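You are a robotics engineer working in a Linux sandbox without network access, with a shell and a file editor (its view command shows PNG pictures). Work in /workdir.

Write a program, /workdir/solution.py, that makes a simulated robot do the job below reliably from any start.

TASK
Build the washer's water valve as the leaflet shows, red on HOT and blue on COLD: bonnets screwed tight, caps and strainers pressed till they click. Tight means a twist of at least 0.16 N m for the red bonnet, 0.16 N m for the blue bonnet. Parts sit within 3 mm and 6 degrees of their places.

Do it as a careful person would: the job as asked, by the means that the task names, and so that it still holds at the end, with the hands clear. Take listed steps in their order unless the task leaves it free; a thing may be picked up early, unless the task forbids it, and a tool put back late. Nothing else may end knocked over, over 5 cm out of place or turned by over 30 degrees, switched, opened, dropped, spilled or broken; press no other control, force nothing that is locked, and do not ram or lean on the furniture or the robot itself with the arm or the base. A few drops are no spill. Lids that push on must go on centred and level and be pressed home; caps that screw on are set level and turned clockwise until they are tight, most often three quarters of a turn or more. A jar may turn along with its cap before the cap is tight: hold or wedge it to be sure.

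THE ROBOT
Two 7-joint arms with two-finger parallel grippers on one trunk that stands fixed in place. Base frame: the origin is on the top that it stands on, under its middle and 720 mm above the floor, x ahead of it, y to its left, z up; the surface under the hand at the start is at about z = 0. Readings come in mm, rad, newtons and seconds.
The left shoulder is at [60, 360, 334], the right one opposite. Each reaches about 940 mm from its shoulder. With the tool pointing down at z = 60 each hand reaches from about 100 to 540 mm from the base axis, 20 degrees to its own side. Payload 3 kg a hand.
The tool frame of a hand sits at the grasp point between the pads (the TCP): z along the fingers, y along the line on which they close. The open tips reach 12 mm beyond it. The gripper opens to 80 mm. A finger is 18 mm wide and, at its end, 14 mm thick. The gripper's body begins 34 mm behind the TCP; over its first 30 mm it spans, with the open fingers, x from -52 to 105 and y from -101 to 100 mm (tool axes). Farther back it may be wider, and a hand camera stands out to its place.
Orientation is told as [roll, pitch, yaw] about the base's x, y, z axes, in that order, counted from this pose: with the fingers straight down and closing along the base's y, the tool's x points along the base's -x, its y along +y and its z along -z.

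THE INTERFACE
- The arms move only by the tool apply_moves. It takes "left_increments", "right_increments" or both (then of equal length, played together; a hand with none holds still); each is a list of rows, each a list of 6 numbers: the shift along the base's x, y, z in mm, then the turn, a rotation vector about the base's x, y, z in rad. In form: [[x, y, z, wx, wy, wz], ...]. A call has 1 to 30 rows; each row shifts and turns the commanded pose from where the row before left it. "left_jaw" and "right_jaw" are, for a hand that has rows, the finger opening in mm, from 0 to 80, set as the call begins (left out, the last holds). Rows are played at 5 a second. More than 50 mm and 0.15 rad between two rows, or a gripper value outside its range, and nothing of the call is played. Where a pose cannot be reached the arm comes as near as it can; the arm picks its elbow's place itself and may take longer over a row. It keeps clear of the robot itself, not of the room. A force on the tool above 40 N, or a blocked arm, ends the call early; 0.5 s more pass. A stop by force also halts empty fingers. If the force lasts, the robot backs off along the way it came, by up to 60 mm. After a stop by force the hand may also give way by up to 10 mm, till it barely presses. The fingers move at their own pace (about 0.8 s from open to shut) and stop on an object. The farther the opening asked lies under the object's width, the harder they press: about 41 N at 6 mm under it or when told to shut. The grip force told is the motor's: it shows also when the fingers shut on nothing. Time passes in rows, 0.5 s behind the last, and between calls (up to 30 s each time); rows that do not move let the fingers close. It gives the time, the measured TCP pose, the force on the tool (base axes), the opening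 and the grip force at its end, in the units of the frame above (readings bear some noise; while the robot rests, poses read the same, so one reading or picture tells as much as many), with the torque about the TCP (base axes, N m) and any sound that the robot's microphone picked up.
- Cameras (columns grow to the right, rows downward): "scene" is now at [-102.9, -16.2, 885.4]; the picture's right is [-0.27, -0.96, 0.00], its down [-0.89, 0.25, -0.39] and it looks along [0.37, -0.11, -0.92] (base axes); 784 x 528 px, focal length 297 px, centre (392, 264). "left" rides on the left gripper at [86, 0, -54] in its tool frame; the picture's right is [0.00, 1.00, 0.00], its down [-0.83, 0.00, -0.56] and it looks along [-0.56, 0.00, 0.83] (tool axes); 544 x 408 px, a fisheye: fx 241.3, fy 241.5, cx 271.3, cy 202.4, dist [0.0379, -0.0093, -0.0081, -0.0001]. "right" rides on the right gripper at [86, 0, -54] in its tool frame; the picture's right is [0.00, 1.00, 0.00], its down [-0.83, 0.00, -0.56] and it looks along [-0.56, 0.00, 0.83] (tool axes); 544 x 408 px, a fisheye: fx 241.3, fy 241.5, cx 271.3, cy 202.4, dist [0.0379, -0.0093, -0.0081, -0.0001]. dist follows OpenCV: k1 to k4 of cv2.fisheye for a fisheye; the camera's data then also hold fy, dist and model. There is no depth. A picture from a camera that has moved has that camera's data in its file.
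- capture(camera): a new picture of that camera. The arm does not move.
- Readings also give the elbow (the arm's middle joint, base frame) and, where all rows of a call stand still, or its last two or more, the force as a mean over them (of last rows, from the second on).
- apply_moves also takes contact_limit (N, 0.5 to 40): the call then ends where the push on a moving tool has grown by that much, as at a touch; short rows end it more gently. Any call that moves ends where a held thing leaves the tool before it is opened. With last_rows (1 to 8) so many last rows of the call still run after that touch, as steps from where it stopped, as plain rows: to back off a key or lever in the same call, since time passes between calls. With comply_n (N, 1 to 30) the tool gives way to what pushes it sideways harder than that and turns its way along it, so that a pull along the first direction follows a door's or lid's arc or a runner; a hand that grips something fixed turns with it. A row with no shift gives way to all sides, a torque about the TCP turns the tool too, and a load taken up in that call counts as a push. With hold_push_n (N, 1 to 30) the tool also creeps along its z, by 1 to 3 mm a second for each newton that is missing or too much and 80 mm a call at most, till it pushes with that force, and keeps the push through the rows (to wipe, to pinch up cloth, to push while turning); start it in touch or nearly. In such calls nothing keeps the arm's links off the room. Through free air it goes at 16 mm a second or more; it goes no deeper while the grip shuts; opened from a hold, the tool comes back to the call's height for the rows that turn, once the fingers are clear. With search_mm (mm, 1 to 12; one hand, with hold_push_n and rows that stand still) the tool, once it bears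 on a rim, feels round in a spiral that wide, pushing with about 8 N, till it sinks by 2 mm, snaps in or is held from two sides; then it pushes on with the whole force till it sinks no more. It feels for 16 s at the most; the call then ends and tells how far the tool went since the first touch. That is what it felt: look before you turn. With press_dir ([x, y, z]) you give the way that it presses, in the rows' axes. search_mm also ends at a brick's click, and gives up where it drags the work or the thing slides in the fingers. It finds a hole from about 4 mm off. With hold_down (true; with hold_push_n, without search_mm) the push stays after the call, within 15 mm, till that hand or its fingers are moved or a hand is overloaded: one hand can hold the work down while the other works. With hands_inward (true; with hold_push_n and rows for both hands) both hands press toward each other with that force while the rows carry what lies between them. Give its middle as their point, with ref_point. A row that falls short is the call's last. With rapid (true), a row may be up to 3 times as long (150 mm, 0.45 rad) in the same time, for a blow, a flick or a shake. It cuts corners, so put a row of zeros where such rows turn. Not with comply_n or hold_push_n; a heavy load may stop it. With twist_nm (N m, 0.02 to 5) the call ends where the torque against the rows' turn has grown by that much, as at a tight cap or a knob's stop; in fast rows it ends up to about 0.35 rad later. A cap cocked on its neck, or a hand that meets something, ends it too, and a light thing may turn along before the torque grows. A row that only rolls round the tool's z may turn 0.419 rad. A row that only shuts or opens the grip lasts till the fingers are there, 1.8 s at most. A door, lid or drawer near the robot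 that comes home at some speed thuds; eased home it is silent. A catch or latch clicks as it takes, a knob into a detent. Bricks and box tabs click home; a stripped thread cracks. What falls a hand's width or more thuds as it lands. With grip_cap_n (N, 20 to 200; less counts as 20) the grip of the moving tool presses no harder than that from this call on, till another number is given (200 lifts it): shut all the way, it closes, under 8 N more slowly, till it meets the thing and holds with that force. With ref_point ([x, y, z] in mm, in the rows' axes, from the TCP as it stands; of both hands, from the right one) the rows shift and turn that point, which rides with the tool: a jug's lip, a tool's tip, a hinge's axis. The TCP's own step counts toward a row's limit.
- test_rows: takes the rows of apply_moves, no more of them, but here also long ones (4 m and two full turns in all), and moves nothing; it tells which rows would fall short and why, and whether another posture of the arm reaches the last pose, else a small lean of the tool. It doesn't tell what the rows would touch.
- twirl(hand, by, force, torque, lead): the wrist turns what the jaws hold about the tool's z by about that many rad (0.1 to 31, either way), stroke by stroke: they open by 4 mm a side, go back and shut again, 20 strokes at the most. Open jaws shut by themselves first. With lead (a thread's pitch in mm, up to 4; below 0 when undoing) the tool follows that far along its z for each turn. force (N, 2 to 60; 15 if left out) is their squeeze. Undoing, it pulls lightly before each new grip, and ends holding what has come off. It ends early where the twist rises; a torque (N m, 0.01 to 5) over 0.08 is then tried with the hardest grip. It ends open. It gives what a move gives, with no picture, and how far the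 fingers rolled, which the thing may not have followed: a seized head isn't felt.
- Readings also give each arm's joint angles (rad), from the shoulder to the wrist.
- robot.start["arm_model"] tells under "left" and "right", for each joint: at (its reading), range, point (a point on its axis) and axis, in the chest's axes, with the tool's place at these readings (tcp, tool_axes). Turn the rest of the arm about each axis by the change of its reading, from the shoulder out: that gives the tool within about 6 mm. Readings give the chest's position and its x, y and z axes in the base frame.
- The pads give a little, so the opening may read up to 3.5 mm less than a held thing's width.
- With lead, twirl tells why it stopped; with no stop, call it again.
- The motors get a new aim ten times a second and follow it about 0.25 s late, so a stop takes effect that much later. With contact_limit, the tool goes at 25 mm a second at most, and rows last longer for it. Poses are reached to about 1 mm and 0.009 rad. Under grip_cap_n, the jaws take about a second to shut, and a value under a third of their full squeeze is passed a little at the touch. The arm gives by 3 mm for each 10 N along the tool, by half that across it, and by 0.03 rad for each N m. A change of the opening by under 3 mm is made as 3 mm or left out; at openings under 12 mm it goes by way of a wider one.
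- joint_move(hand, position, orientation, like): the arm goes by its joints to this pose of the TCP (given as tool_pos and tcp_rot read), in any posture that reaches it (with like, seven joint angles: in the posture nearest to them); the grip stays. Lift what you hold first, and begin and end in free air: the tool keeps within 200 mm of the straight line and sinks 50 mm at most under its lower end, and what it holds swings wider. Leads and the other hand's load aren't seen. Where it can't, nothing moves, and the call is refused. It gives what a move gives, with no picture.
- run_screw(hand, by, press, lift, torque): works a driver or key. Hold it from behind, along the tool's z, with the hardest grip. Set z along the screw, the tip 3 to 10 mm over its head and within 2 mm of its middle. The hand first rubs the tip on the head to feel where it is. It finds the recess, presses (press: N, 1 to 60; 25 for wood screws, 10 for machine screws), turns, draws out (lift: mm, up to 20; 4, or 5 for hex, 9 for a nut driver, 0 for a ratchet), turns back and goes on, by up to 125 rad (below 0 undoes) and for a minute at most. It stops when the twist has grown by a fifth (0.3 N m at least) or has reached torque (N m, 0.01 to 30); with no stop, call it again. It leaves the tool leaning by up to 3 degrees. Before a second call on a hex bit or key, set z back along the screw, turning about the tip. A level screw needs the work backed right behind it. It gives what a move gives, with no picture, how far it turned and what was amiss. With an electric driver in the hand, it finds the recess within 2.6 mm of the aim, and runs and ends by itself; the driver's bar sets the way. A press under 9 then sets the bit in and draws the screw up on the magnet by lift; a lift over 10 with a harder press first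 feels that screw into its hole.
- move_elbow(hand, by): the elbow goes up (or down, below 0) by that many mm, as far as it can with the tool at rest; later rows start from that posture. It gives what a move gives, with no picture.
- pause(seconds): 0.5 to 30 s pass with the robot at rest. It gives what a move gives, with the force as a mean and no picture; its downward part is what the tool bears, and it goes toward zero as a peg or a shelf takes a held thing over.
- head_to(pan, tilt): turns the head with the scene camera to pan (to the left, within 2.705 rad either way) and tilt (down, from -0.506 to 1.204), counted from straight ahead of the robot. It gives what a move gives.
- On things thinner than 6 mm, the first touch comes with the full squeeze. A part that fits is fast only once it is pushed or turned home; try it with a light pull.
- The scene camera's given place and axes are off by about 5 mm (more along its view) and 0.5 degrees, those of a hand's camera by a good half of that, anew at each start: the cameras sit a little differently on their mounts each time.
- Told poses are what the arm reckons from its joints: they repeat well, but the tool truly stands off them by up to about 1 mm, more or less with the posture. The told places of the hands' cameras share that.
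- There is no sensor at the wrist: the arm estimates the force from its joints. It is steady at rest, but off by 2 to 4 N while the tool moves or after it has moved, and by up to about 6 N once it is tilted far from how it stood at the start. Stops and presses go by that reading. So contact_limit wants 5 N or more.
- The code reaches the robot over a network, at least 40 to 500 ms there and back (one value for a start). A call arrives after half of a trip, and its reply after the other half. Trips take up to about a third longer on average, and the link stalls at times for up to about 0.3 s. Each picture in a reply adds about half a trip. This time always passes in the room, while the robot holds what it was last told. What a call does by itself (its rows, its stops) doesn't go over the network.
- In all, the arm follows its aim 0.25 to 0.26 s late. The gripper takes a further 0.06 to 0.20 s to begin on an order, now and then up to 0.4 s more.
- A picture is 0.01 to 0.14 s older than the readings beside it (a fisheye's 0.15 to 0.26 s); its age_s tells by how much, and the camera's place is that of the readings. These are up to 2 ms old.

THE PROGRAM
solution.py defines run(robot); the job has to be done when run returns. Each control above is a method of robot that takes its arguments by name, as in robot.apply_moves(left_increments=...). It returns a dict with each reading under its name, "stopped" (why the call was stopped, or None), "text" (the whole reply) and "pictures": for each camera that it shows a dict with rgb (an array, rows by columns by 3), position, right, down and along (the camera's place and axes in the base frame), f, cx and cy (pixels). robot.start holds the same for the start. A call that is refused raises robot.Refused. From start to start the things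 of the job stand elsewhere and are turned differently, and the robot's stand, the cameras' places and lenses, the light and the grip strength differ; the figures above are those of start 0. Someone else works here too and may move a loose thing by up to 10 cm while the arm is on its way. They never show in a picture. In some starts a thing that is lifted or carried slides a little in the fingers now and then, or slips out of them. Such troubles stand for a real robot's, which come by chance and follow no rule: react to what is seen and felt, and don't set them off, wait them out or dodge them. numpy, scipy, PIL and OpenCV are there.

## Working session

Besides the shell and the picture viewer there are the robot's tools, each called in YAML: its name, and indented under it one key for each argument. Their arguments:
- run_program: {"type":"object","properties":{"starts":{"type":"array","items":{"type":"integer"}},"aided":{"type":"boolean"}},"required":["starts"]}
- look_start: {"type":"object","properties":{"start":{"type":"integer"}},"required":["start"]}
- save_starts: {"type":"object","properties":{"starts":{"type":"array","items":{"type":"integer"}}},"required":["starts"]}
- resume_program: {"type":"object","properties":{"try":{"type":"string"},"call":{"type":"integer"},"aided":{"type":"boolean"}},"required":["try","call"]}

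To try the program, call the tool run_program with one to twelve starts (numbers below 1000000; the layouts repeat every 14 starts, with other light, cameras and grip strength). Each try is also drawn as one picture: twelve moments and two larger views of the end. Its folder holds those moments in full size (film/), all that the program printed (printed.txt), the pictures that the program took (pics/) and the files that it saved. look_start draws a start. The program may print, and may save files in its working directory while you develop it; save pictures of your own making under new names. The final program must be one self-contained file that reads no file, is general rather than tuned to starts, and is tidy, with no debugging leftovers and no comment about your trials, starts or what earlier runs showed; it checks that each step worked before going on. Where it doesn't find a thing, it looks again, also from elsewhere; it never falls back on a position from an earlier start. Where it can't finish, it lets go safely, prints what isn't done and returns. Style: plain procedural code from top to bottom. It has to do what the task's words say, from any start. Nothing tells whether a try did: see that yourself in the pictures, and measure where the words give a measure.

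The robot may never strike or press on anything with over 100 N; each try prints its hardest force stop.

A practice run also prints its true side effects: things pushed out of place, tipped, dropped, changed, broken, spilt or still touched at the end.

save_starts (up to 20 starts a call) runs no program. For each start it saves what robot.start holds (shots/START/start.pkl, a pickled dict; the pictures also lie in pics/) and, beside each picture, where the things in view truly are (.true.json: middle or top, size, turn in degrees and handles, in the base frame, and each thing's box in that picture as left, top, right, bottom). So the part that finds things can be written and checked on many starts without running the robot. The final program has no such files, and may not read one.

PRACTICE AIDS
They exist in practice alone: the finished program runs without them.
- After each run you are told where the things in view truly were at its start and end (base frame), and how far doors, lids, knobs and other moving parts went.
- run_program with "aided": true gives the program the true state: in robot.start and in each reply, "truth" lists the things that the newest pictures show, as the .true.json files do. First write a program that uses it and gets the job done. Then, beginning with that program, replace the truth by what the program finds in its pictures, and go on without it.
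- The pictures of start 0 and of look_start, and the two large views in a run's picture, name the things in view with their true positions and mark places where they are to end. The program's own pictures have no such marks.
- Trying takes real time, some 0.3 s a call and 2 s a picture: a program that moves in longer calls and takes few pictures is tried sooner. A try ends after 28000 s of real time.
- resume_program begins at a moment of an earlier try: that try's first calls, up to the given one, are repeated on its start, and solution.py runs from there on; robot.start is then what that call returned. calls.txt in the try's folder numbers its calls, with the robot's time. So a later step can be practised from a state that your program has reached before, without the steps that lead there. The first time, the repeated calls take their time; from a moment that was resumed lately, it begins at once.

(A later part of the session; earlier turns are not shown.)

```bash
cd /workdir; ls; wc -l src/*.py; ls runs | tail -20
```

```text
a.png
b.png
c.png
dev
m0.png
m1.png
pics
runs
shots
solution.py
src
start0
   62 src/10_head.py
  107 src/20_shapes.py
  148 src/30_kin.py
  166 src/40_plan.py
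  123 src/45_move.py
  135 src/50_camera.py
  144 src/55_edges.py
  210 src/60_find.py
  179 src/65_world.py
  201 src/70_choose.py
  148 src/80_handle.py
  137 src/85_fit.py
   33 src/90_run.py
 1793 total
013_start205
013_start207
013_start208
014_start202
015_start196
015_start198
015_start202
015_start207
016_start281
016_start282
016_start283
016_start284
016_start286
016_start287
016_start288
016_start289
016_start290
016_start291
016_start292
016_start293
```

```bash
cd /workdir; cat src/10_head.py src/20_shapes.py src/30_kin.py src/40_plan.py
```

```text
"""Builds the washer's water valve in the leaflet's order:
diaphragms, bonnets, plungers, coils, caps, strainers.

Lengths are in mm, angles in rad. A pose is a 4 x 4 matrix in the base frame.
"""
import cv2
import numpy as np
from scipy.spatial.distance import cdist
from scipy.spatial.transform import Rotation

UP = np.array([0.0, 0.0, 1.0])
HANDS = ("left", "right")
S = {}  # all that is known about the robot and the room during a run


class Trouble(Exception):
    """A step did not work."""


# ---------------------------------------------------------------- poses

def pose(position=(0, 0, 0), turn=(0, 0, 0)):
    """The pose with this position and rotation vector."""
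    T = np.eye(4)
    T[:3, :3] = cv2.Rodrigues(np.array(turn, float))[0]
    T[:3, 3] = position
    return T


def apply(T, points):
    return np.asarray(points, float) @ T[:3, :3].T + T[:3, 3]


def shifted(T, by):
    return pose(by) @ T


def nudged(T, values):
    """The pose shifted and turned about its own origin, along the base's axes."""
    out = pose(turn=values[3:]) @ T
    out[:3, 3] = T[:3, 3] + values[:3]
    return out


def unit(v):
    return v / np.maximum(np.linalg.norm(v, axis=-1, keepdims=True), 1e-9)


def turn_between(A, B):
    return Rotation.from_matrix(B[:3, :3] @ A[:3, :3].T).as_rotvec()


def heading(T):
    """The pose's turn about the vertical, told by its level y axis."""
    return np.arctan2(-T[0, 1], T[1, 1])


def tool_pose(position, yaw, lean=0.0):
    """The fingers point down; a positive lean raises the camera's side."""
    return pose(position, yaw * UP) @ pose(turn=(0, np.pi + lean, 0))


# ---------------------------------------------------------------- shapes

def drum(radius, z0, z1, colour, x=0.0, y=0.0):
    return pose((x, y, (z0 + z1) / 2)), np.array([radius, radius, (z1 - z0) / 2]), True, colour


def block(x0, x1, y0, y1, z0, z1, colour):
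    low, high = np.array([x0, y0, z0], float), np.array([x1, y1, z1], float)
    return pose((low + high) / 2), (high - low) / 2, False, colour


def placed(T, shape):
    return [(T @ piece[0],) + piece[1:] for piece in shape]


def grown(shape, by):
    return [(T, half + by, is_round, colour) for T, half, is_round, colour in shape]


# Each part stands on the origin of its own frame; its first piece is its heart. The coil's terminals point along y.
SHAPES = {
    "diaphragm": [drum(12.5, 1.3, 4.7, "black"), drum(9, 0, 1.3, "black"), drum(8.2, 4.7, 6.2, "black"),
                  drum(8.2, 6.2, 7.4, "cream"), drum(3.7, 7.4, 18, "cream")],
    "plunger": [drum(4.8, 1.2, 51, "steel"), drum(4, 0, 52, "steel")],
    "coil": [drum(18, 7, 26.6, "yellow"), drum(18, 0, 7, "black"), drum(18, 26.6, 34, "black"),
             block(-7.5, 7.5, 15, 24, 11, 23, "black"), block(-3.8, -3.2, 24, 31, 14, 20, "yellow"),
             block(3.2, 3.8, 24, 31, 14, 20, "yellow")],
    "strainer": [drum(9.4, 5, 13, "gauze"), drum(8.4, 0, 6, "gauze"), drum(12.5, 13, 15, "white"),
                 drum(4.6, 15, 28, "white")],
    "holder": [block(-55, 55, -20, 20, 0, 22, "wood")],
    "leaflet": [(pose((0, -20.5, 132.5), (1.053, 0, 0)), np.array([210, 152.5, 1]), False, "paper"),
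                (pose((0, 75.5, 132.5), (1.724, 0, 0)), np.array([210, 134, 1]), False, "paper"),
                block(-210, 210, -96, 96, 0, 1, "paper")],
}
HOLDER_HOLES = [(-28, 0, 6), (28, 0, 6)]

# The valve's frame lies on the table midway between the seats, with y toward the outlet.
SEAT_X = {"red": -40.0, "blue": 40.0}
INLET_Y = -56.0
SHAPES["valve"] = [block(-85, 85, -85, 35, 0, 3, "plate"),
                   block(-22, 22, -11, 11, 12, 35, "cream"), block(-7, 7, 0, 57, 17, 31, "cream")]
for _colour, _x in SEAT_X.items():
    SHAPES[_colour + " bonnet"] = [drum(21.2, 1, 16, _colour), drum(20, 0, 17, _colour),
                                   drum(7.5, 17, 59.9, "steel or gauze or " + _colour), drum(5.2, 59.9, 60, "black")]
    SHAPES[_colour + " cap"] = [drum(12.7, 0, 23.5, _colour), drum(11.2, 23.5, 26, _colour)]
    SHAPES["valve"] += [
        drum(20, 3, 43.9, "cream", _x), drum(3.75, 43.9, 44, "black", _x),
        block(_x - 10, _x + 10, INLET_Y, 0, 8, 28, "cream"),
        drum(13.7, 3, 40.9, "cream", _x, INLET_Y), drum(10.2, 40.9, 41, "bore", _x, INLET_Y),
        drum(14.3, 24, 28, _colour, _x, INLET_Y),
        block(_x - 18, _x + 18, -83.5, -72.5, 3, 3.1, _colour)]

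# The corners of the leaflet, which stands like a tent and whose face leans back along its y.
LEAFLET = np.array([(x, y, z) for x in (-210, 210) for y, z in ((-96, 0), (55, 265), (96, 0))], float)


def family(kind):
    return kind.split()[-1]


def shape_of(thing):
    return placed(thing["pose"], SHAPES[thing["kind"]])


def shapes_of(things):
    return [piece for thing in things for piece in shape_of(thing)]


def tilt_of(thing):
    return np.arccos(np.clip(thing["pose"][2, 2], -1, 1))


def is_upright(thing):
    return tilt_of(thing) < 0.4


def has_heading(thing):
    return not is_upright(thing) or thing["kind"] in ("coil", "holder", "valve", "leaflet")


def reach_along(shape, direction):
    """How far a shape reaches in a direction."""
    ends = []
    for T, half, is_round, _ in shape:
        x, y, z = np.abs(direction @ T[:3, :3]) * half
        ends.append(T[:3, 3] @ direction + z + (np.hypot(x, y) if is_round else x + y))
    return max(ends)


def middle_height(kind):
    return reach_along(SHAPES[kind], UP) / 2


def middle_of(thing):
    return apply(thing["pose"], middle_height(thing["kind"]) * UP)


def heart_of(thing):
    return apply(thing["pose"], SHAPES[thing["kind"]][0][0][:3, 3])


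def rest_pose(kind, spot, yaw, tilt):
    """The pose of a thing that touches the table, tilted toward yaw, with its middle over the spot."""
    T = pose(spot, yaw * UP) @ pose(turn=(0, tilt, 0)) @ pose(-middle_height(kind) * UP)
    return shifted(T, reach_along(placed(T, SHAPES[kind]), -UP) * UP)


# ---------------------------------------------------------------- the arms' kinematics

SIDE = {"left": 1, "right": -1}
LINKS = [(0, 334, 0), (0, 0, -1), (0, 316, 1), (82.5, 0, 1), (-82.5, 384, -1), (0, 0, 1), (88, 0, 1)]
TOOL_LENGTH = 207.0
JOINT_ZERO = np.array([0, 0, 0, 0, 0, np.pi, 0])
JOINT_LOW = np.array([-2.862, -1.728, -2.862, 0.105, -2.862, -0.576, -3.648])
JOINT_HIGH = np.array([2.862, 1.728, 2.862, 3.037, 2.862, 3.124, 2.077])


def other(hand):
    return "left" if hand == "right" else "right"


def joint_signs(hand):
    s = -SIDE[hand]
    return np.array([s, 1, s, -1, s, -1, s])


def link_poses(hand, joints):
    """For each row of joint angles: the poses of the base, the seven links and the tool."""
    angles = np.atleast_2d(joints) * joint_signs(hand) + JOINT_ZERO
    out = np.empty((len(angles), 9, 4, 4))
    out[:, 0] = pose((60, 360 * SIDE[hand], 0))
    for k, (a, d, twist) in enumerate(LINKS):
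        spin = np.tile(np.eye(4), (len(angles), 1, 1))
        spin[:, 0, 0] = spin[:, 1, 1] = np.cos(angles[:, k])
        spin[:, 1, 0] = np.sin(angles[:, k])
        spin[:, 0, 1] = -spin[:, 1, 0]
        spin[:, 2, 3] = d
        out[:, k + 1] = out[:, k] @ pose((a, 0, 0), (twist * np.pi / 2, 0, 0)) @ spin
    out[:, 8] = out[:, 7] @ pose((0, 0, TOOL_LENGTH), np.pi * UP)
    return out


def postures(hand, T, step=0.06):
    """The joint angles that put the tool at T, over the whole range of the last joint."""
    signs = joint_signs(hand)
    t7 = np.arange(JOINT_LOW[6], JOINT_HIGH[6], step) * signs[6]
    x6 = np.sin(t7)[:, None] * T[:3, 1] - np.cos(t7)[:, None] * T[:3, 0]
    y6 = -T[:3, 2]
    z6 = np.cross(x6, y6)
    wrist = T[:3, 3] + TOOL_LENGTH * y6 - 88 * x6 - (60, 360 * SIDE[hand], 334)
    upper, lower = np.hypot(316, 82.5), np.hypot(384, 82.5)
    found = []
    with np.errstate(invalid="ignore", divide="ignore"):
        bend = np.arccos((upper ** 2 + lower ** 2 - (wrist ** 2).sum(1)) / (2 * upper * lower))
        t4 = np.arctan2(316, 82.5) + np.arctan2(384, 82.5) + bend - 2 * np.pi
        c4, s4 = np.cos(t4)[:, None], np.sin(t4)[:, None]
        along, across = 384 + 316 * c4 - 82.5 * s4, 316 * s4 + 82.5 * c4 - 82.5
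        wx, wy = (wrist * x6).sum(1), wrist @ y6
        rise = np.arcsin(along[:, 0] / np.hypot(wx, wy))
        for t6 in (rise - np.arctan2(wy, wx), np.pi - rise - np.arctan2(wy, wx)):
            c6, s6 = np.cos(t6)[:, None], np.sin(t6)[:, None]
            x5, z5 = c6 * x6 - s6 * y6, s6 * x6 + c6 * y6
            x4 = (wrist - along * z5) / across
            t5 = np.arctan2((x4 * z6).sum(1), (x4 * x5).sum(1))
            x3, y3, z3 = c4 * x4 - s4 * z5, np.cross(z5, x4), s4 * x4 + c4 * z5
            for flip in (1, -1):
                t1, t2 = np.arctan2(flip * z3[:, 1], flip * z3[:, 0]), flip * np.arccos(z3[:, 2])
                z2 = np.stack([-np.sin(t1), np.cos(t1), 0 * t1], 1)
                t3 = np.arctan2((z2 * x3).sum(1), (z2 * y3).sum(1))
                q = (np.stack([t1, t2, t3, t4, t5, t6, t7], 1) - JOINT_ZERO) * signs
                q = (q - JOINT_LOW) % (2 * np.pi) + JOINT_LOW
                found.append(q[(q < JOINT_HIGH).all(1)])
    return np.concatenate(found)


def joint_room(joints):
    """How far each posture is from the nearest end of a joint."""
    return np.minimum(joints - JOINT_LOW, JOINT_HIGH - joints).min(-1)


def follow(hand, joints, goal, steps):
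    """The postures that straight rows to the pose goal lead through, from each given posture."""
    q = np.atleast_2d(joints)
    way = []
    for k in list(range(steps, 0, -1)) + [1]:
        F = link_poses(hand, q)
        tool, axes = F[:, 8], F[:, 1:8, :3, 2] * joint_signs(hand)[:, None]
        levers = np.cross(axes, tool[:, None, :3, 3] - F[:, 1:8, :3, 3]) / 1000
        J = np.concatenate([levers, axes], 2)
        turn = Rotation.from_matrix(goal[:3, :3] @ tool[:, :3, :3].transpose(0, 2, 1)).as_rotvec()
        error = np.concatenate([(goal[:3, 3] - tool[:, :3, 3]) / 1000, turn], 1) / k
        gram = J.transpose(0, 2, 1) @ J + 1e-5 * np.eye(6)
        q = q + (J @ np.linalg.solve(gram, error[..., None]))[..., 0]
        way.append(q)
    return np.stack(way, 1)


# ---------------------------------------------------------------- the robot's bulk, as balls

ARM_BALLS = np.array([  # link, centre in the link's frame, radius
    (0, 0, 0, 30, 80), (0, 0, 0, 100, 68), (0, -85, 30, 25, 70), (0, -85, -30, 25, 70),
    (1, 0, 0, -170, 60), (1, 0, -15, -115, 60), (1, 0, -45, -60, 58), (1, 0, -30, 0, 62), (1, 0, -75, 0, 58),
    (2, 0, 0, 30, 62), (2, 0, 0, 75, 58), (2, 0, -60, 45, 58), (2, 0, -120, 15, 60), (2, 0, -170, 0, 60),
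    (3, 0, 0, -105, 60), (3, 25, 10, -60, 60), (3, 55, 35, -30, 55), (3, 82, 60, 0, 55), (3, 82, 20, 0, 58),
    (4, 0, 0, 20, 58), (4, 0, 0, 60, 55), (4, -30, 30, 35, 55), (4, -60, 60, 10, 60), (4, -82, 100, 0, 60),
    (5, 0, 0, -225, 60), (5, 0, 30, -185, 58), (5, 0, 65, -140, 40), (5, 0, 80, -95, 38),
    (5, 0, 85, -55, 42), (5, 0, 80, 0, 52), (5, 0, 45, 0, 52),
    (6, 0, 0, 10, 53), (6, 45, 0, 10, 52), (6, 88, 38, 0, 48), (6, 88, -10, 0, 52),
    (7, 0, 0, 72, 50), (7, 0, 58, 82, 30), (7, 0, -58, 82, 30), (7, 0, 88, 90, 15), (7, 0, -88, 90, 15)], float)
HAND_BALLS = np.array(  # in the tool's frame: the palm, the box behind it, the camera and its stalk
    [(x, y, -44, 11) for x in (-11, 11) for y in np.linspace(-91, 91, 15)]
    + [(0, y, z, r) for z, r in ((-62, 25), (-84, 27)) for y in np.linspace(-78, 78, 8)]
    + [(x, y, z, 10) for x in (-30, -45) for y in (-11, 11) for z in (-52, -72)]
    + [(95, -5, -65, 20), (95, 5, -65, 20), (72, 0, -75, 10), (56, 0, -82, 10), (38, 0, -89, 12)], float)
POST_BALLS = np.array(
    [(0, 0, 20, 52), (0, 0, 60, 42)] + [(x, y, 92, 22) for x in (-70, -40, -10, 20, 48) for y in (-14, 14)]
    + [(13 - 0.22 * z, 0, z, 22) for z in range(120, 760, 22)] + [(-120, 0, 900, 120)], float)

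BASE_BALLS = np.array(  # the room round an arm's base that the robot keeps both hands out of
    [(60, 0, 25, 98), (60, 0, 70, 98), (60, 0, 112, 96), (-20, 0, 30, 98)]
    + [(60, 0, z, 70) for z in (170, 220, 270, 330)], float)


def base_balls(hand):
    return BASE_BALLS + (0, 360 * SIDE[hand], 0, 0)


def hand_balls(jaw):
    finger = [(x, jaw / 2 + y, z, r) for x, y, z, r in
              ((-3, 7, 5, 7), (3, 7, 5, 7), (-3, 8, -4, 8), (3, 8, -4, 8), (0, 13, -15, 12), (0, 15, -26, 13))]
    return np.concatenate([HAND_BALLS, finger, np.array(finger) * (1, -1, 1, 1)])


def carried(poses, balls):
    """The balls, given in a frame, for each of that frame's poses."""
    centres = balls[:, :3] @ poses[:, :3, :3].transpose(0, 2, 1) + poses[:, None, :3, 3]
    return np.concatenate([centres, np.broadcast_to(balls[:, 3:], centres.shape[:2] + (1,))], 2)


def arm_balls(hand, frames):
    """The left arm is the mirror image of the right one."""
    balls = []
    for k in range(8):
        link = ARM_BALLS[ARM_BALLS[:, 0] == k, 1:]
        link[:, 2 if k in (2, 4, 6) else 1] *= -SIDE[hand]
        balls.append(carried(frames[:, k], link))
    return np.concatenate(balls, 1)


def robot_balls(hand, joints, jaw):
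    """For each posture: the balls of an arm and its hand."""
    frames = link_poses(hand, joints)
    return np.concatenate([arm_balls(hand, frames), carried(frames[:, 8], hand_balls(jaw))], 1)


# ---------------------------------------------------------------- clearance

BEVELS = unit(np.array([(i, j, k) for i in (-1, 0, 1) for j in (-1, 0, 1) for k in (0, 1) if i or j or k]
                       + [(0, -265, 151), (0, 265, 41), (305, -265, 151), (-305, -265, 151)], float))
LOW_THINGS = 62.0  # no loose part stands higher


def ball_gap(balls, others):
    """For each row of balls: the gap to the nearest of the other balls."""
    gaps = (cdist(balls[..., :3].reshape(-1, 3), others[:, :3]) - others[:, 3]).min(1)
    return (gaps.reshape(balls.shape[:2]) - balls[..., 3]).min(1)


def room_gap(balls):
    """For each row of balls: the gap to the wall, to the shelf on it and to the leaflet."""
    p = balls[..., :3]
    wall = S["wall"][3] - p @ S["wall"][:3]
    shelf = np.maximum(wall - 270, 0.87 * (600 + 0.55 * wall - p[..., 2]))
    local = apply(np.linalg.inv(S["leaflet"]["pose"]), p)
    leaflet = (local @ BEVELS.T - (LEAFLET @ BEVELS.T).max(0)).max(-1)
    return (np.minimum(np.minimum(wall, shelf), leaflet) - balls[..., 3]).min(1)


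def shape_gap(balls, shape):
    """For each row of balls: the gap to a shape that stands on the table."""
    gaps = np.full(balls.shape[:2], 40.0)
    low = balls[..., 2] - balls[..., 3] < 160
    p, gap = balls[low][:, :3], gaps[low] + balls[low][:, 3]
    for T, half, is_round, _ in shape:
        near = np.abs(p - T[:3, 3]).max(1) < half.max() * 1.5 + 100
        if near.any():
            d = np.abs((p[near] - T[:3, 3]) @ T[:3, :3])
            if is_round:
                d = np.stack([np.hypot(d[:, 0], d[:, 1]), 0 * d[:, 0], d[:, 2]], 1)
            gap[near] = np.minimum(gap[near], np.linalg.norm(np.maximum(d - half, 0), axis=1))
    gaps[low] = gap - balls[low][:, 3]
    return gaps.min(1)


def surroundings(hand, without=()):
    """What an arm has to keep clear of, on the table and of the robot, once the other arm rests."""
    things = [t for t in S["fixed"] + S["loose"] if not any(t is w for w in without)]
    idle = S["rest"][other(hand)] if S["working"] == other(hand) else S["joints"][other(hand)]
    other_arm = robot_balls(other(hand), idle, 80)[0, 4:]
    other_arm[2:, 3] += 20  # the robot wants a wide berth between its arms
    return {"shape": shapes_of(things), "foot": base_balls(hand),
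            "robot": np.concatenate([POST_BALLS, base_balls(other(hand)), other_arm])}


def hand_spare(around, balls):
    """For each row of a hand's balls: the room that it has to spare."""
    return np.min([shape_gap(balls, around["shape"]) - 2, (balls[..., 2] - balls[..., 3]).min(1) - 1,
                   room_gap(balls) - 14, ball_gap(balls, around["robot"]) - 10,
                   ball_gap(balls, around["foot"]) - 10], 0)


def arm_spare(hand, around, frames):
    """For each posture: the room that the moving links have to spare."""
    balls = arm_balls(hand, frames)
    shoulder, wrist, balls = balls[:, None, 4:14], balls[:, -9:, None], balls[:, 9:]
    folded = np.linalg.norm((wrist - shoulder)[..., :3], axis=3) - (wrist + shoulder)[..., 3]
    return np.min([shape_gap(balls, around["shape"]) - 10, (balls[..., 2] - balls[..., 3]).min(1) - 25,
                   room_gap(balls) - 25, ball_gap(balls, around["robot"]) - 12,
                   ball_gap(balls[:, -9:], around["foot"]) - 10, folded.min((1, 2)) - 34], 0)


def load_balls(hand):
    """Balls round what the hand holds, in the tool's frame."""
    pieces = shape_of(S["held"]) if S["held"] and S["working"] == hand else []
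    return np.array([np.r_[T[:3, 3] + end * T[:3, 2] * max(half[2] - half[0], 0), half[0]]
                     for T, half, _, _ in pieces for end in (-1, 1)]).reshape(-1, 4)


def travel_spare(hand, around, joints):
    """The same for postures on the way, where hand and load stay high and point down."""
    frames = link_poses(hand, joints)
    balls = carried(frames[:, 8], np.concatenate([hand_balls(S["jaw"][hand]), load_balls(hand)]))
    return np.min([arm_spare(hand, around, frames), hand_spare(around, balls) - 12,
                   (balls[..., 2] - balls[..., 3]).min(1) - LOW_THINGS - 8,
                   -100 * (frames[:, 8, 2, 2] + 0.35), 300 * (joint_room(joints) - 0.08)], 0)


# ---------------------------------------------------------------- ways through the joints' space

JOINT_WEIGHT = np.array([1.0, 1.0, 0.8, 0.8, 0.5, 0.5, 0.25])
RANDOM = np.random.default_rng(1)


def joint_distance(a, b):
    return np.linalg.norm((a - b) * JOINT_WEIGHT, axis=-1)


def find_way(hand, goal):
    """Postures to pass on the way to the goal, or None: two trees grow till they meet, then corners are cut."""
    around, start = surroundings(hand), S["joints"][hand]
    ends = np.array([start, goal])
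    lack = np.minimum(travel_spare(hand, around, ends), 0) - 1.5

    def free_part(a, b):
        line = np.linspace(a, b, int(joint_distance(a, b) / 0.035) + 2)
        allowed = (lack + 25 * joint_distance(line[:, None], ends)).min(1)
        blocked = np.flatnonzero(travel_spare(hand, around, line) < np.minimum(allowed, 0))
        return 1.0 if len(blocked) == 0 else max(blocked[0] - 2, 0) / len(line)

    def grow(tree, target):
        branch = min(tree, key=lambda b: joint_distance(b[-1], target))
        part = free_part(branch[-1], target)
        if part > 0:
            tree.append(branch + [branch[-1] + part * (target - branch[-1])])
        return part

    trees, came = [[[start]], [[goal]]], S["came"][hand][:-1]
    met = grow(trees[0], goal) == 1
    for k in range(1500):
        if met:
            break
        target = start + RANDOM.random() * (goal - start) + RANDOM.normal(size=7) * min(0.15 + 0.01 * k, 1.0)
        if came and k % 2 == 0:  # the way that led into a tight corner also leads out of it
            target = came.pop()
        if grow(trees[k % 2], target) > 0:
            met = grow(trees[1 - k % 2], trees[k % 2][-1][-1]) == 1
    if not met:
        return None
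    way = trees[0][-1] + trees[1][-1][-2::-1]
    for _ in range(30 if len(way) > 2 else 0):
        i, j = np.sort(RANDOM.integers(len(way) - 1, size=2))
        a, b = (way[k] + RANDOM.random() * (way[k + 1] - way[k]) for k in (i, j))
        if i < j and free_part(a, b) == 1:
            way = way[:i + 1] + [a, b] + way[j + 1:]
    short = [0]
    while short[-1] < len(way) - 1:
        i = short[-1]
        short.append(next(j for j in range(len(way) - 1, i, -1) if j == i + 1 or free_part(way[i], way[j]) == 1))
    return [way[k] for k in short[1:]]


def best_posture(hand, around, tools, near):
    """(cost, posture) at the first tool pose from which straight rows pass all the others, or None."""
    q = postures(hand, tools[0])
    q = q[joint_room(q) > 0.13]
    if len(q) == 0:
        return None
    spare = arm_spare(hand, around, link_poses(hand, q))
    cost = (joint_distance(q, near) + 0.5 * np.abs(q[:, 2]) + 0.3 * np.abs(q[:, 4])
            + 4 * np.maximum(0.4 - joint_room(q), 0) + 0.05 * np.maximum(25 - spare, 0))
    order = [k for k in np.argsort(cost) if spare[k] > 0]
    order = np.array(order[:: len(order) // 14 + 1], int)
    now = q[order]
    for before, tool in zip(tools, tools[1:]):
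        if len(order) == 0:
            break
        steps = int(np.linalg.norm(tool[:3, 3] - before[:3, 3]) / 35 + np.linalg.norm(turn_between(before, tool)) / 0.15)
        way = follow(hand, now, tool, steps + 2)
        frames = link_poses(hand, way.reshape(-1, 7))
        spare = arm_spare(hand, around, frames).reshape(way.shape[:2]).min(1)
        miss = np.linalg.norm(link_poses(hand, way[:, -1])[:, 8, :3, 3] - tool[:3, 3], axis=1)
        room = joint_room(way).min(1)
        cost[order] += 4 * np.maximum(0.3 - room, 0) + 0.05 * np.maximum(15 - spare, 0)
        good = (room > 0.1) & (spare > 0) & (miss < 1) & (np.abs(np.diff(way, axis=1)).max((1, 2)) < 0.35)
        order, now = order[good], way[good, -1]
    if len(order) == 0:
        return None
    best = order[np.argmin(cost[order])]
    return cost[best], q[best]
```

```bash
cd /workdir; cat src/45_move.py src/50_camera.py src/55_edges.py
```

```text
# ---------------------------------------------------------------- moving

DOWN = pose(turn=(0, np.pi, 0))


def note(reply):
    """Keeps the readings of a reply."""
    for hand in HANDS:
        T = pose(reply[hand + "_tool_pos"])
        T[:3, :3] = Rotation.from_euler("xyz", reply[hand + "_tcp_rot"]).as_matrix() @ DOWN[:3, :3]
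        S["tool"][hand] = T
        S["joints"][hand] = np.array(reply[hand + "_joint angles"])
        S["jaw"][hand] = reply[hand + "_grip_width"]
    S["clicked"] = S["clicked"] or any(sound in str(reply.get("heard")) for sound in ("snap", "click"))
    return reply


def play(hand, rows, jaw=None, **options):
    """Plays rows, and keeps the pose that they command, which the arm only comes near."""
    rows = np.asarray(rows, float)
    options[hand + "_increments"] = rows.tolist()
    if jaw is not None:
        options[hand + "_jaw"] = float(jaw)
    aim = nudged(aim_of(hand), rows.sum(0))
    reply = note(S["robot"].apply_moves(**options))
    S["aim"][hand] = S["tool"][hand] if reply["stopped"] or "hold_push_n" in options else aim
    return reply


def aim_of(hand):
    aim = S["aim"].get(hand, S["tool"][hand])
    near = miss(hand, aim) < 1.6 and np.linalg.norm(turn_between(aim, S["tool"][hand])) < 0.02
    return aim if near else S["tool"][hand]


def slide(hand, goal, step=25.0, **options):
    """Moves the tool straight to a pose."""
    now = aim_of(hand)
    shift, turn = goal[:3, 3] - now[:3, 3], turn_between(now, goal)
    count = min(int(max(np.linalg.norm(shift) / step, np.linalg.norm(turn) / 0.12)) + 1, 30)
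    return play(hand, np.tile(np.r_[shift, turn] / count, (count, 1)), **options)


def miss(hand, goal):
    return np.linalg.norm(S["tool"][hand][:3, 3] - goal[:3, 3])


def set_jaw(hand, width, **options):
    return play(hand, np.zeros((3, 6)), width, **options)


def joint_step(hand, joints):
    """Goes to a posture by the joints; tells whether the robot took the move."""
    T = link_poses(hand, joints)[0, 8]
    angles = Rotation.from_matrix(T[:3, :3] @ DOWN[:3, :3]).as_euler("xyz")
    try:
        note(S["robot"].joint_move(hand=hand, position=T[:3, 3].tolist(), orientation=angles.tolist(),
                                   like=joints.tolist()))
    except S["robot"].Refused:
        return False
    S["aim"][hand] = T
    return True


def is_tame(hand, a, b):
    """Whether joint_move takes the straight way between two postures."""
    p = link_poses(hand, np.linspace(a, b, 9))[:, 8, :3, 3]
    return (np.linalg.norm(p - np.linspace(p[0], p[-1], 9), axis=1).max() < 110
            and p[:, 2].min() > min(p[0, 2], p[-1, 2]) - 25 and joint_distance(a, b) < 1.5)


def travel(hand, goal):
    """Takes the arm to a posture through free air, and tells whether it got there.

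    A step that the robot refuses is cut short, and at last made by rows."""
    way, passed = find_way(hand, goal), [S["joints"][hand]]
    for _ in range(60):
        if not way:
            break
        here, T = S["joints"][hand], link_poses(hand, way[0])[0, 8]
        if not (is_tame(hand, here, way[0]) and joint_step(hand, way[0])):
            if joint_distance(here, way[0]) > 0.2:
                way.insert(0, (here + way[0]) / 2)
                continue
            slide(hand, T)
        passed.append(S["joints"][hand])
        S["came"][hand], S["ceiling"] = passed, S["tool"][hand][2, 3]
        check_hold(hand)
        if miss(hand, T) > 12 or len(way) == 1:
            return miss(hand, T) <= 12
        way = way[1:] if joint_distance(S["joints"][hand], way[0]) < 0.15 else find_way(hand, goal)
    return False


def rise(hand):
    """Lifts the hand straight back to the height that it came down from."""
    lack = S["ceiling"] - S["tool"][hand][2, 3]
    if lack > 3:
        slide(hand, shifted(aim_of(hand), lack * UP), step=15)
    check_hold(hand)


def check_hold(hand):
    if S["held"] and S["working"] == hand and S["jaw"][hand] < 3:
        kind, S["held"] = S["held"]["kind"], None
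        raise Trouble(f"the {kind} slipped out of the fingers")


def resting_posture(hand):
    """A folded posture, swung away from the work as far as the room allows."""
    x, y = S["middle"][:2] - (60, 360 * SIDE[hand])
    best = []
    for lift, bend in ((-1.2, 2.8), (-0.9, 2.8), (-0.9, 2.6), (-0.6, 2.7), (-0.3, 2.6)):
        pans = -SIDE[hand] * np.arctan2(y, x) - np.arange(0, 2.4, 0.1)
        q = np.array([(pan, lift, 0, bend, 0, np.pi - bend - lift, -0.8) for pan in pans])
        balls = robot_balls(hand, q, 80)[:, 9:]
        away = np.linalg.norm(balls[..., :2] - S["middle"][:2], axis=2).min(1)
        spare = np.minimum(room_gap(balls) - 35, 100 * joint_room(q) - 20)
        passable = np.cumsum(room_gap(balls[:, 15:]) < 20) == 0
        best += list(zip(away + 10 * pans + 50 * np.minimum(spare, 0) + 1000 * passable, q))
    return max(best, key=lambda b: b[0])[1]


# ---------------------------------------------------------------- cameras

def camera_pose(picture):
    T = np.eye(4)
    axes = np.stack([picture["right"], picture["down"], picture["along"]], 1)
    T[:3, :3] = Rotation.from_matrix(axes).as_matrix()
    T[:3, 3] = picture["position"]
    return T


def lens_factor(view, angle):
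    return np.polyval(np.r_[view["dist"][::-1], 1], angle ** 2)


def project(view, points):
    x, y, z = np.moveaxis((np.asarray(points, float) - view["pose"][:3, 3]) @ view["pose"][:3, :3], -1, 0)
    if view["dist"] is None:
        scale = 1 / np.maximum(z, 1.0)
    else:
        r = np.hypot(x, y) + 1e-9
        angle = np.arctan2(r, z)
        scale = angle * lens_factor(view, np.minimum(angle, 1.3)) / r
    return np.stack([x * scale, y * scale], -1) * view["focal"] + view["centre"]


def rays(view, pixels):
    flat = (np.asarray(pixels, float) - view["centre"]) / view["focal"]
    ahead = np.ones_like(flat[..., :1])
    if view["dist"] is not None:
        r = angle = np.linalg.norm(flat, axis=-1, keepdims=True) + 1e-9
        for _ in range(6):
            angle = r / lens_factor(view, np.minimum(angle, 1.3))
        flat, ahead = flat / r * np.sin(angle), np.cos(angle)
    return unit(np.concatenate([flat, ahead], -1)) @ view["pose"][:3, :3].T


def on_level(view, pixels, z=0.0):
    """Where the pixels' rays meet the height z."""
    eye, d = view["pose"][:3, 3], rays(view, pixels)
    return eye + d * (z - eye[2]) / np.minimum(d[..., 2:], -1e-3)


def sample(image, pixels, how=cv2.INTER_LINEAR):
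    """The image's values at an array of pixels; zero outside it."""
    at = np.asarray(pixels, np.float32)
    grid = at if at.ndim == 3 else at.reshape(1, -1, 2)
    return cv2.remap(image, grid, None, how).reshape(at.shape[:-1] + image.shape[2:])


def make_view(camera, picture):
    """A picture with its corrected camera pose and its colours counted from the table's."""
    rgb = cv2.GaussianBlur(picture["rgb"].astype(np.float32), (0, 0), 0.7)
    fisheye = picture.get("model") == "fisheye"
    view = {"camera": camera, "rgb": rgb, "told": camera_pose(picture),
            "dist": np.array(picture["dist"]) if fisheye else None,
            "focal": np.array([picture["f"], picture.get("fy", picture["f"])]),
            "centre": np.array([picture["cx"], picture["cy"]])}
    view["pose"] = view["told"] @ S["mount"].get(camera, np.eye(4))
    view["pixels"] = np.dstack(np.meshgrid(np.arange(rgb.shape[1]), np.arange(rgb.shape[0]))).astype(float)
    view["rays"] = rays(view, view["pixels"][::2, ::2] + 0.5)
    view["blur"] = 3.0 if camera in S["mount"] else 9.0
    view["lit"] = np.linalg.norm(view["pixels"] - view["centre"], axis=2) < (262 if fisheye else 1e4)
    r, g, b = np.moveaxis(np.log(rgb + 10), 2, 0)
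    light, warmth, green = np.log(picture["rgb"] + np.float32(10)).mean(2), r - b, g - (r + b) / 2
    usable = view["lit"] & (light > 3.8) & (warmth > -0.62)
    table = usable & (warmth < np.percentile(warmth[usable], 3) + 0.08)
    warmth, green = warmth - np.median(warmth[table]), green - np.median(green[table])
    view["table"] = usable & (np.abs(warmth) < 0.1)
    weight = view["table"].astype(np.float32)
    around = ((cv2.blur(light * weight, (41, 41)) + 0.01 * np.median(light[table]))
              / (cv2.blur(weight, (41, 41)) + 0.01))
    view["colour"] = np.dstack([light - around, warmth, green]).astype(np.float32)
    view["hidden"] = robot_mask(view)
    return view


def cast(shape, eye, directions):
    """For each ray: the distance to the shape and the number of the piece that it meets, or -1."""
    depth = np.full(directions.shape[:-1], np.inf)
    piece = np.full(directions.shape[:-1], -1)
    for k, (T, half, is_round, _) in enumerate(shape):
        o, d = (eye - T[:3, 3]) @ T[:3, :3], directions @ T[:3, :3] + 1e-12
        middle, spread = -o / d, half / np.abs(d)
        near, far = middle - spread, middle + spread
        if is_round:
            a, b = d[..., 0] ** 2 + d[..., 1] ** 2, d[..., :2] @ o[:2]
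            square = b * b - a * (o[:2] @ o[:2] - half[0] ** 2)
            root = np.sqrt(np.maximum(square, 0))
            near = np.maximum(near[..., 2], (-b - root) / a)
            far = np.minimum(far[..., 2], (-b + root) / a)
        else:
            near, far = near.max(-1), far.min(-1)
        hit = (near < far) & (near > 0) & (near < depth)
        depth[hit], piece[hit] = near[hit], k
    return depth, piece


def draw_balls(view, mask, balls, spare):
    """Marks the pixels that the balls cover."""
    seen = balls[:, :3] - view["pose"][:3, 3]
    distance = np.linalg.norm(seen, axis=1)
    for towards, far, radius in zip(unit(seen), distance, balls[:, 3] + spare):
        if far > 1.3 * radius and towards @ view["pose"][:3, 2] > -0.1:
            u = unit(np.cross(towards, (0.3, 0.5, 0.8)))
            ring = np.cos(RING)[:, None] * u + np.sin(RING)[:, None] * np.cross(towards, u)
            points = view["pose"][:3, 3] + towards * np.sqrt(far ** 2 - radius ** 2) + ring * radius
            draw_hull(view, mask, points)


def draw_hull(view, mask, points):
    pixels = np.clip(project(view, points), -3000, 3000).round().astype(np.int32)
    cv2.fillConvexPoly(mask, cv2.convexHull(pixels), 1)


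RING = np.arange(12) * np.pi / 6


def robot_mask(view):
    mask = np.zeros(view["rgb"].shape[:2], np.uint8)
    draw_balls(view, mask, POST_BALLS[:-1], 8)
    for hand in HANDS:
        draw_balls(view, mask, np.array([(x, 360 * SIDE[hand] + y, 8, 26) for x in (-75, -40, -5, 30, 65) for y in (-76, 76)]), 0)
        balls = robot_balls(hand, S["joints"][hand], S["jaw"][hand])[0]
        if hand == view["camera"]:
            draw_balls(view, mask, balls[:13], 4)
            draw_balls(view, mask, balls[len(ARM_BALLS):len(ARM_BALLS) + len(HAND_BALLS)], 1)
            for side in (-1, 1):
                for y0, y1, z0, z1 in ((0, 15, -12, 13), (8, 27, -36, -6)):
                    corners = [(x, side * (S["jaw"][hand] / 2 + y), z) for x in (-10, 10) for y in (y0, y1) for z in (z0, z1)]
                    draw_hull(view, mask, apply(S["tool"][hand], corners))
        else:
            draw_balls(view, mask, balls, 8)
    return (mask > 0) | ~view["lit"]


# ---------------------------------------------------------------- fitting shapes to edges
# An edge point is a row: place, direction, and +1 or -1 where its outer or inner side is the lighter one.

def ring_edge(x, y, z, radius, sign=0, count=32):
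    a = (np.arange(count) + 0.5) * 2 * np.pi / count
    c, s, zero = np.cos(a), np.sin(a), np.zeros(count)
    return np.stack([x + radius * c, y + radius * s, z + zero, -s, c, zero, sign + zero], 1)


def line_edge(a, b):
    a, b = np.array(a, float), np.array(b, float)
    count = int(np.sqrt(np.linalg.norm(b - a)) * 1.4) + 1
    along = (np.arange(count)[:, None] + 0.5) / count
    return np.concatenate([a + along * (b - a), np.tile(np.r_[unit(b - a), 0], (count, 1))], 1)


def moved_edges(T, edges):
    return np.concatenate([apply(T, edges[:, :3]), edges[:, 3:6] @ T[:3, :3].T, edges[:, 6:]], 1)


def valve_edges():
    edges = [line_edge((-85, y, 3), (85, y, 3)) for y in (-85, 35)]
    for x in SEAT_X.values():
        side = 85 * np.sign(x)
        edges += [ring_edge(x, 0, 44, 3.75, 1, 24), ring_edge(x, 0, 50, 13.75, 1), ring_edge(x, 0, 50, 16.7, -1),
                  ring_edge(x, INLET_Y, 41, 10.2, 1, 40), ring_edge(x, INLET_Y, 41, 13.7, -1),
                  line_edge((side, -85, 3), (side, 35, 3))]
    return np.concatenate(edges)


def shape_edges(shape, eye):
    """The edges between colours that a shape shows to the eye, both in the shape's frame."""
    edges = []
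    for T, (a, b, c), is_round, _ in shape:
        if is_round:
            x, y, _ = apply(np.linalg.inv(T), eye)
            own = [ring_edge(0, 0, z, a, 0, int(12 + 1.6 * a)) for z in (-c, c)]
            if np.hypot(x, y) > 1.2 * a:
                for t in np.arctan2(y, x) + np.arccos(a / np.hypot(x, y)) * np.array([-1, 1]):
                    own.append(line_edge((a * np.cos(t), a * np.sin(t), -c), (a * np.cos(t), a * np.sin(t), c)))
        else:
            corners = np.array([(i * a, j * b, k * c) for i in (-1, 1) for j in (-1, 1) for k in (-1, 1)])
            own = [line_edge(corners[i], corners[i + bit]) for i in range(8) for bit in (1, 2, 4)
                   if not i & bit and np.abs(corners[i] - corners[i + bit]).max() > 5]
        edges.append(moved_edges(T, np.concatenate(own)))
    edges = np.concatenate(edges)
    across = 0.7 * unit(np.cross(edges[:, :3] - eye, edges[:, 3:6]))
    colours = np.array([piece[3] for piece in shape] + ["none"])
    one, two = (colours[cast(shape, eye, unit(edges[:, :3] + side * across - eye))[1]] for side in (-1, 1))
    return edges[one != two]


def in_sight(view, points, shape):
    eye = view["pose"][:3, 3]
    depth, _ = cast(shape, eye, unit(points - eye))
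    free = sample((~view["hidden"]).astype(np.uint8), project(view, points), cv2.INTER_NEAREST) > 0
    return free & (depth > np.linalg.norm(points - eye, axis=1) - 0.6)


def find_edges(view, edges, reach):
    """Where the picture shows each edge point: pixel, normal and weight."""
    at = project(view, edges[:, :3])
    normal = unit(project(view, edges[:, :3] + 0.1 * edges[:, 3:6]) - at)[:, ::-1] * (-1, 1)
    steps = np.arange(-reach, reach + 0.01, 0.25)
    profile = sample(view["rgb"], at[:, None] + steps[:, None] * normal[:, None], cv2.INTER_CUBIC)
    slope = np.gradient(profile, axis=1)
    sign = edges[:, 6:]
    strength = np.where(sign == 0, np.linalg.norm(slope, axis=2) / 1.7, sign * slope.mean(2))
    best = (strength * (1 - 0.4 * (steps / reach) ** 2)).argmax(1).clip(1, len(steps) - 2)
    before, peak, after = (strength[np.arange(len(best)), best + k] for k in (-1, 0, 1))
    offset = steps[best] + (0.125 * (before - after) / np.minimum(before - 2 * peak + after, -1e-6)).clip(-0.5, 0.5)
    clear = (peak > 1.0) & (np.abs(offset) < reach - 0.3)
    return at + offset[:, None] * normal, normal, np.where(clear, np.minimum(peak / 4, 1), 0)


def fit_edges(sights, spread, reaches):
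    """The values that lay edges onto the pictures, and the share of the edges that is found there.

    A sight is (edges in their own frame, the shape that may hide them, a function from the values to
    the view and the edges' pose); spread tells how far from zero each value is expected to lie."""
    values, spread = np.zeros(len(spread)), np.array(spread, float)
    for reach in reaches:
        matches = []
        for edges, hiding, placing in sights:
            view, T = placing(values)
            seen = edges[in_sight(view, apply(T, edges[:, :3]), hiding(T))]
            if len(seen):
                matches.append((placing, seen[:, :3], find_edges(view, moved_edges(T, seen), reach)))
        if not matches:
            return values, 0.0

        def offsets(v):
            return np.concatenate([((project(view, apply(T, points)) - at) * normal).sum(1)
                                   for placing, points, (at, normal, _) in matches for view, T in [placing(v)]])

        weight = np.concatenate([found[2] for _, _, found in matches])
        for _ in range(3):
            off = offsets(values)
            J = np.stack([(offsets(values + 0.01 * step) - off) * 100 for step in np.diag(spread)], 1)
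            trust = weight / (1 + (off / (0.22 * reach)) ** 2) / (0.35 * reach) ** 2
            gain = (J.T * trust) @ J + np.eye(len(spread))
            values = values - spread * np.linalg.solve(gain, (J.T * trust) @ off + values / spread)
    return values, np.mean((weight > 0) & (np.abs(offsets(values)) < 0.9))


def held_shape():
    return placed(S["tool"][S["working"]], shape_of(S["held"])) if S["held"] else []


def valve_sight(placing):
    rest = shapes_of(S["fixed"][1:] + S["loose"]) + held_shape()
    return valve_edges(), lambda T: placed(T, SHAPES["valve"]) + rest, placing


def calibrate(views, valve):
    """Fits the camera's place on the hand and the valve's pose to pictures from several sides."""
    def placing(view):
        return lambda v: (dict(view, pose=view["told"] @ pose(v[:3], v[3:6])),
                          nudged(valve, np.r_[v[6:8], 0, 0, 0, v[8]]))

    values, share = fit_edges([valve_sight(placing(view)) for view in views],
                              [3, 3, 4, 0.006, 0.006, 0.006, 4, 4, 0.03], (9, 7, 5, 4, 3, 2, 2))
    return pose(values[:3], values[3:6]), placing(views[0])(values)[1], share


def fit_valve(view, valve):
    values, _ = fit_edges([valve_sight(lambda v: (view, nudged(valve, v)))],
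                          [1, 1, 0.4, 0.003, 0.003, 0.005], (4, 3, 2, 2))
    return nudged(valve, values)


def fit_thing(view, thing, spread, reaches, frame, others=()):
    """Refines a thing's pose; the spread is told along the axes of frame, and about its origin."""
    shape = SHAPES[thing["kind"]]
    edges = shape_edges(shape, apply(np.linalg.inv(thing["pose"]), view["pose"][:3, 3]))
    own, hiding = np.linalg.inv(frame) @ thing["pose"], shapes_of(others)

    def placing(v):
        return view, frame @ pose(v[:3], v[3:]) @ own

    values, share = fit_edges([(edges, lambda T: placed(T, shape) + hiding, placing)], spread, reaches)
    return placing(values)[1], share
```

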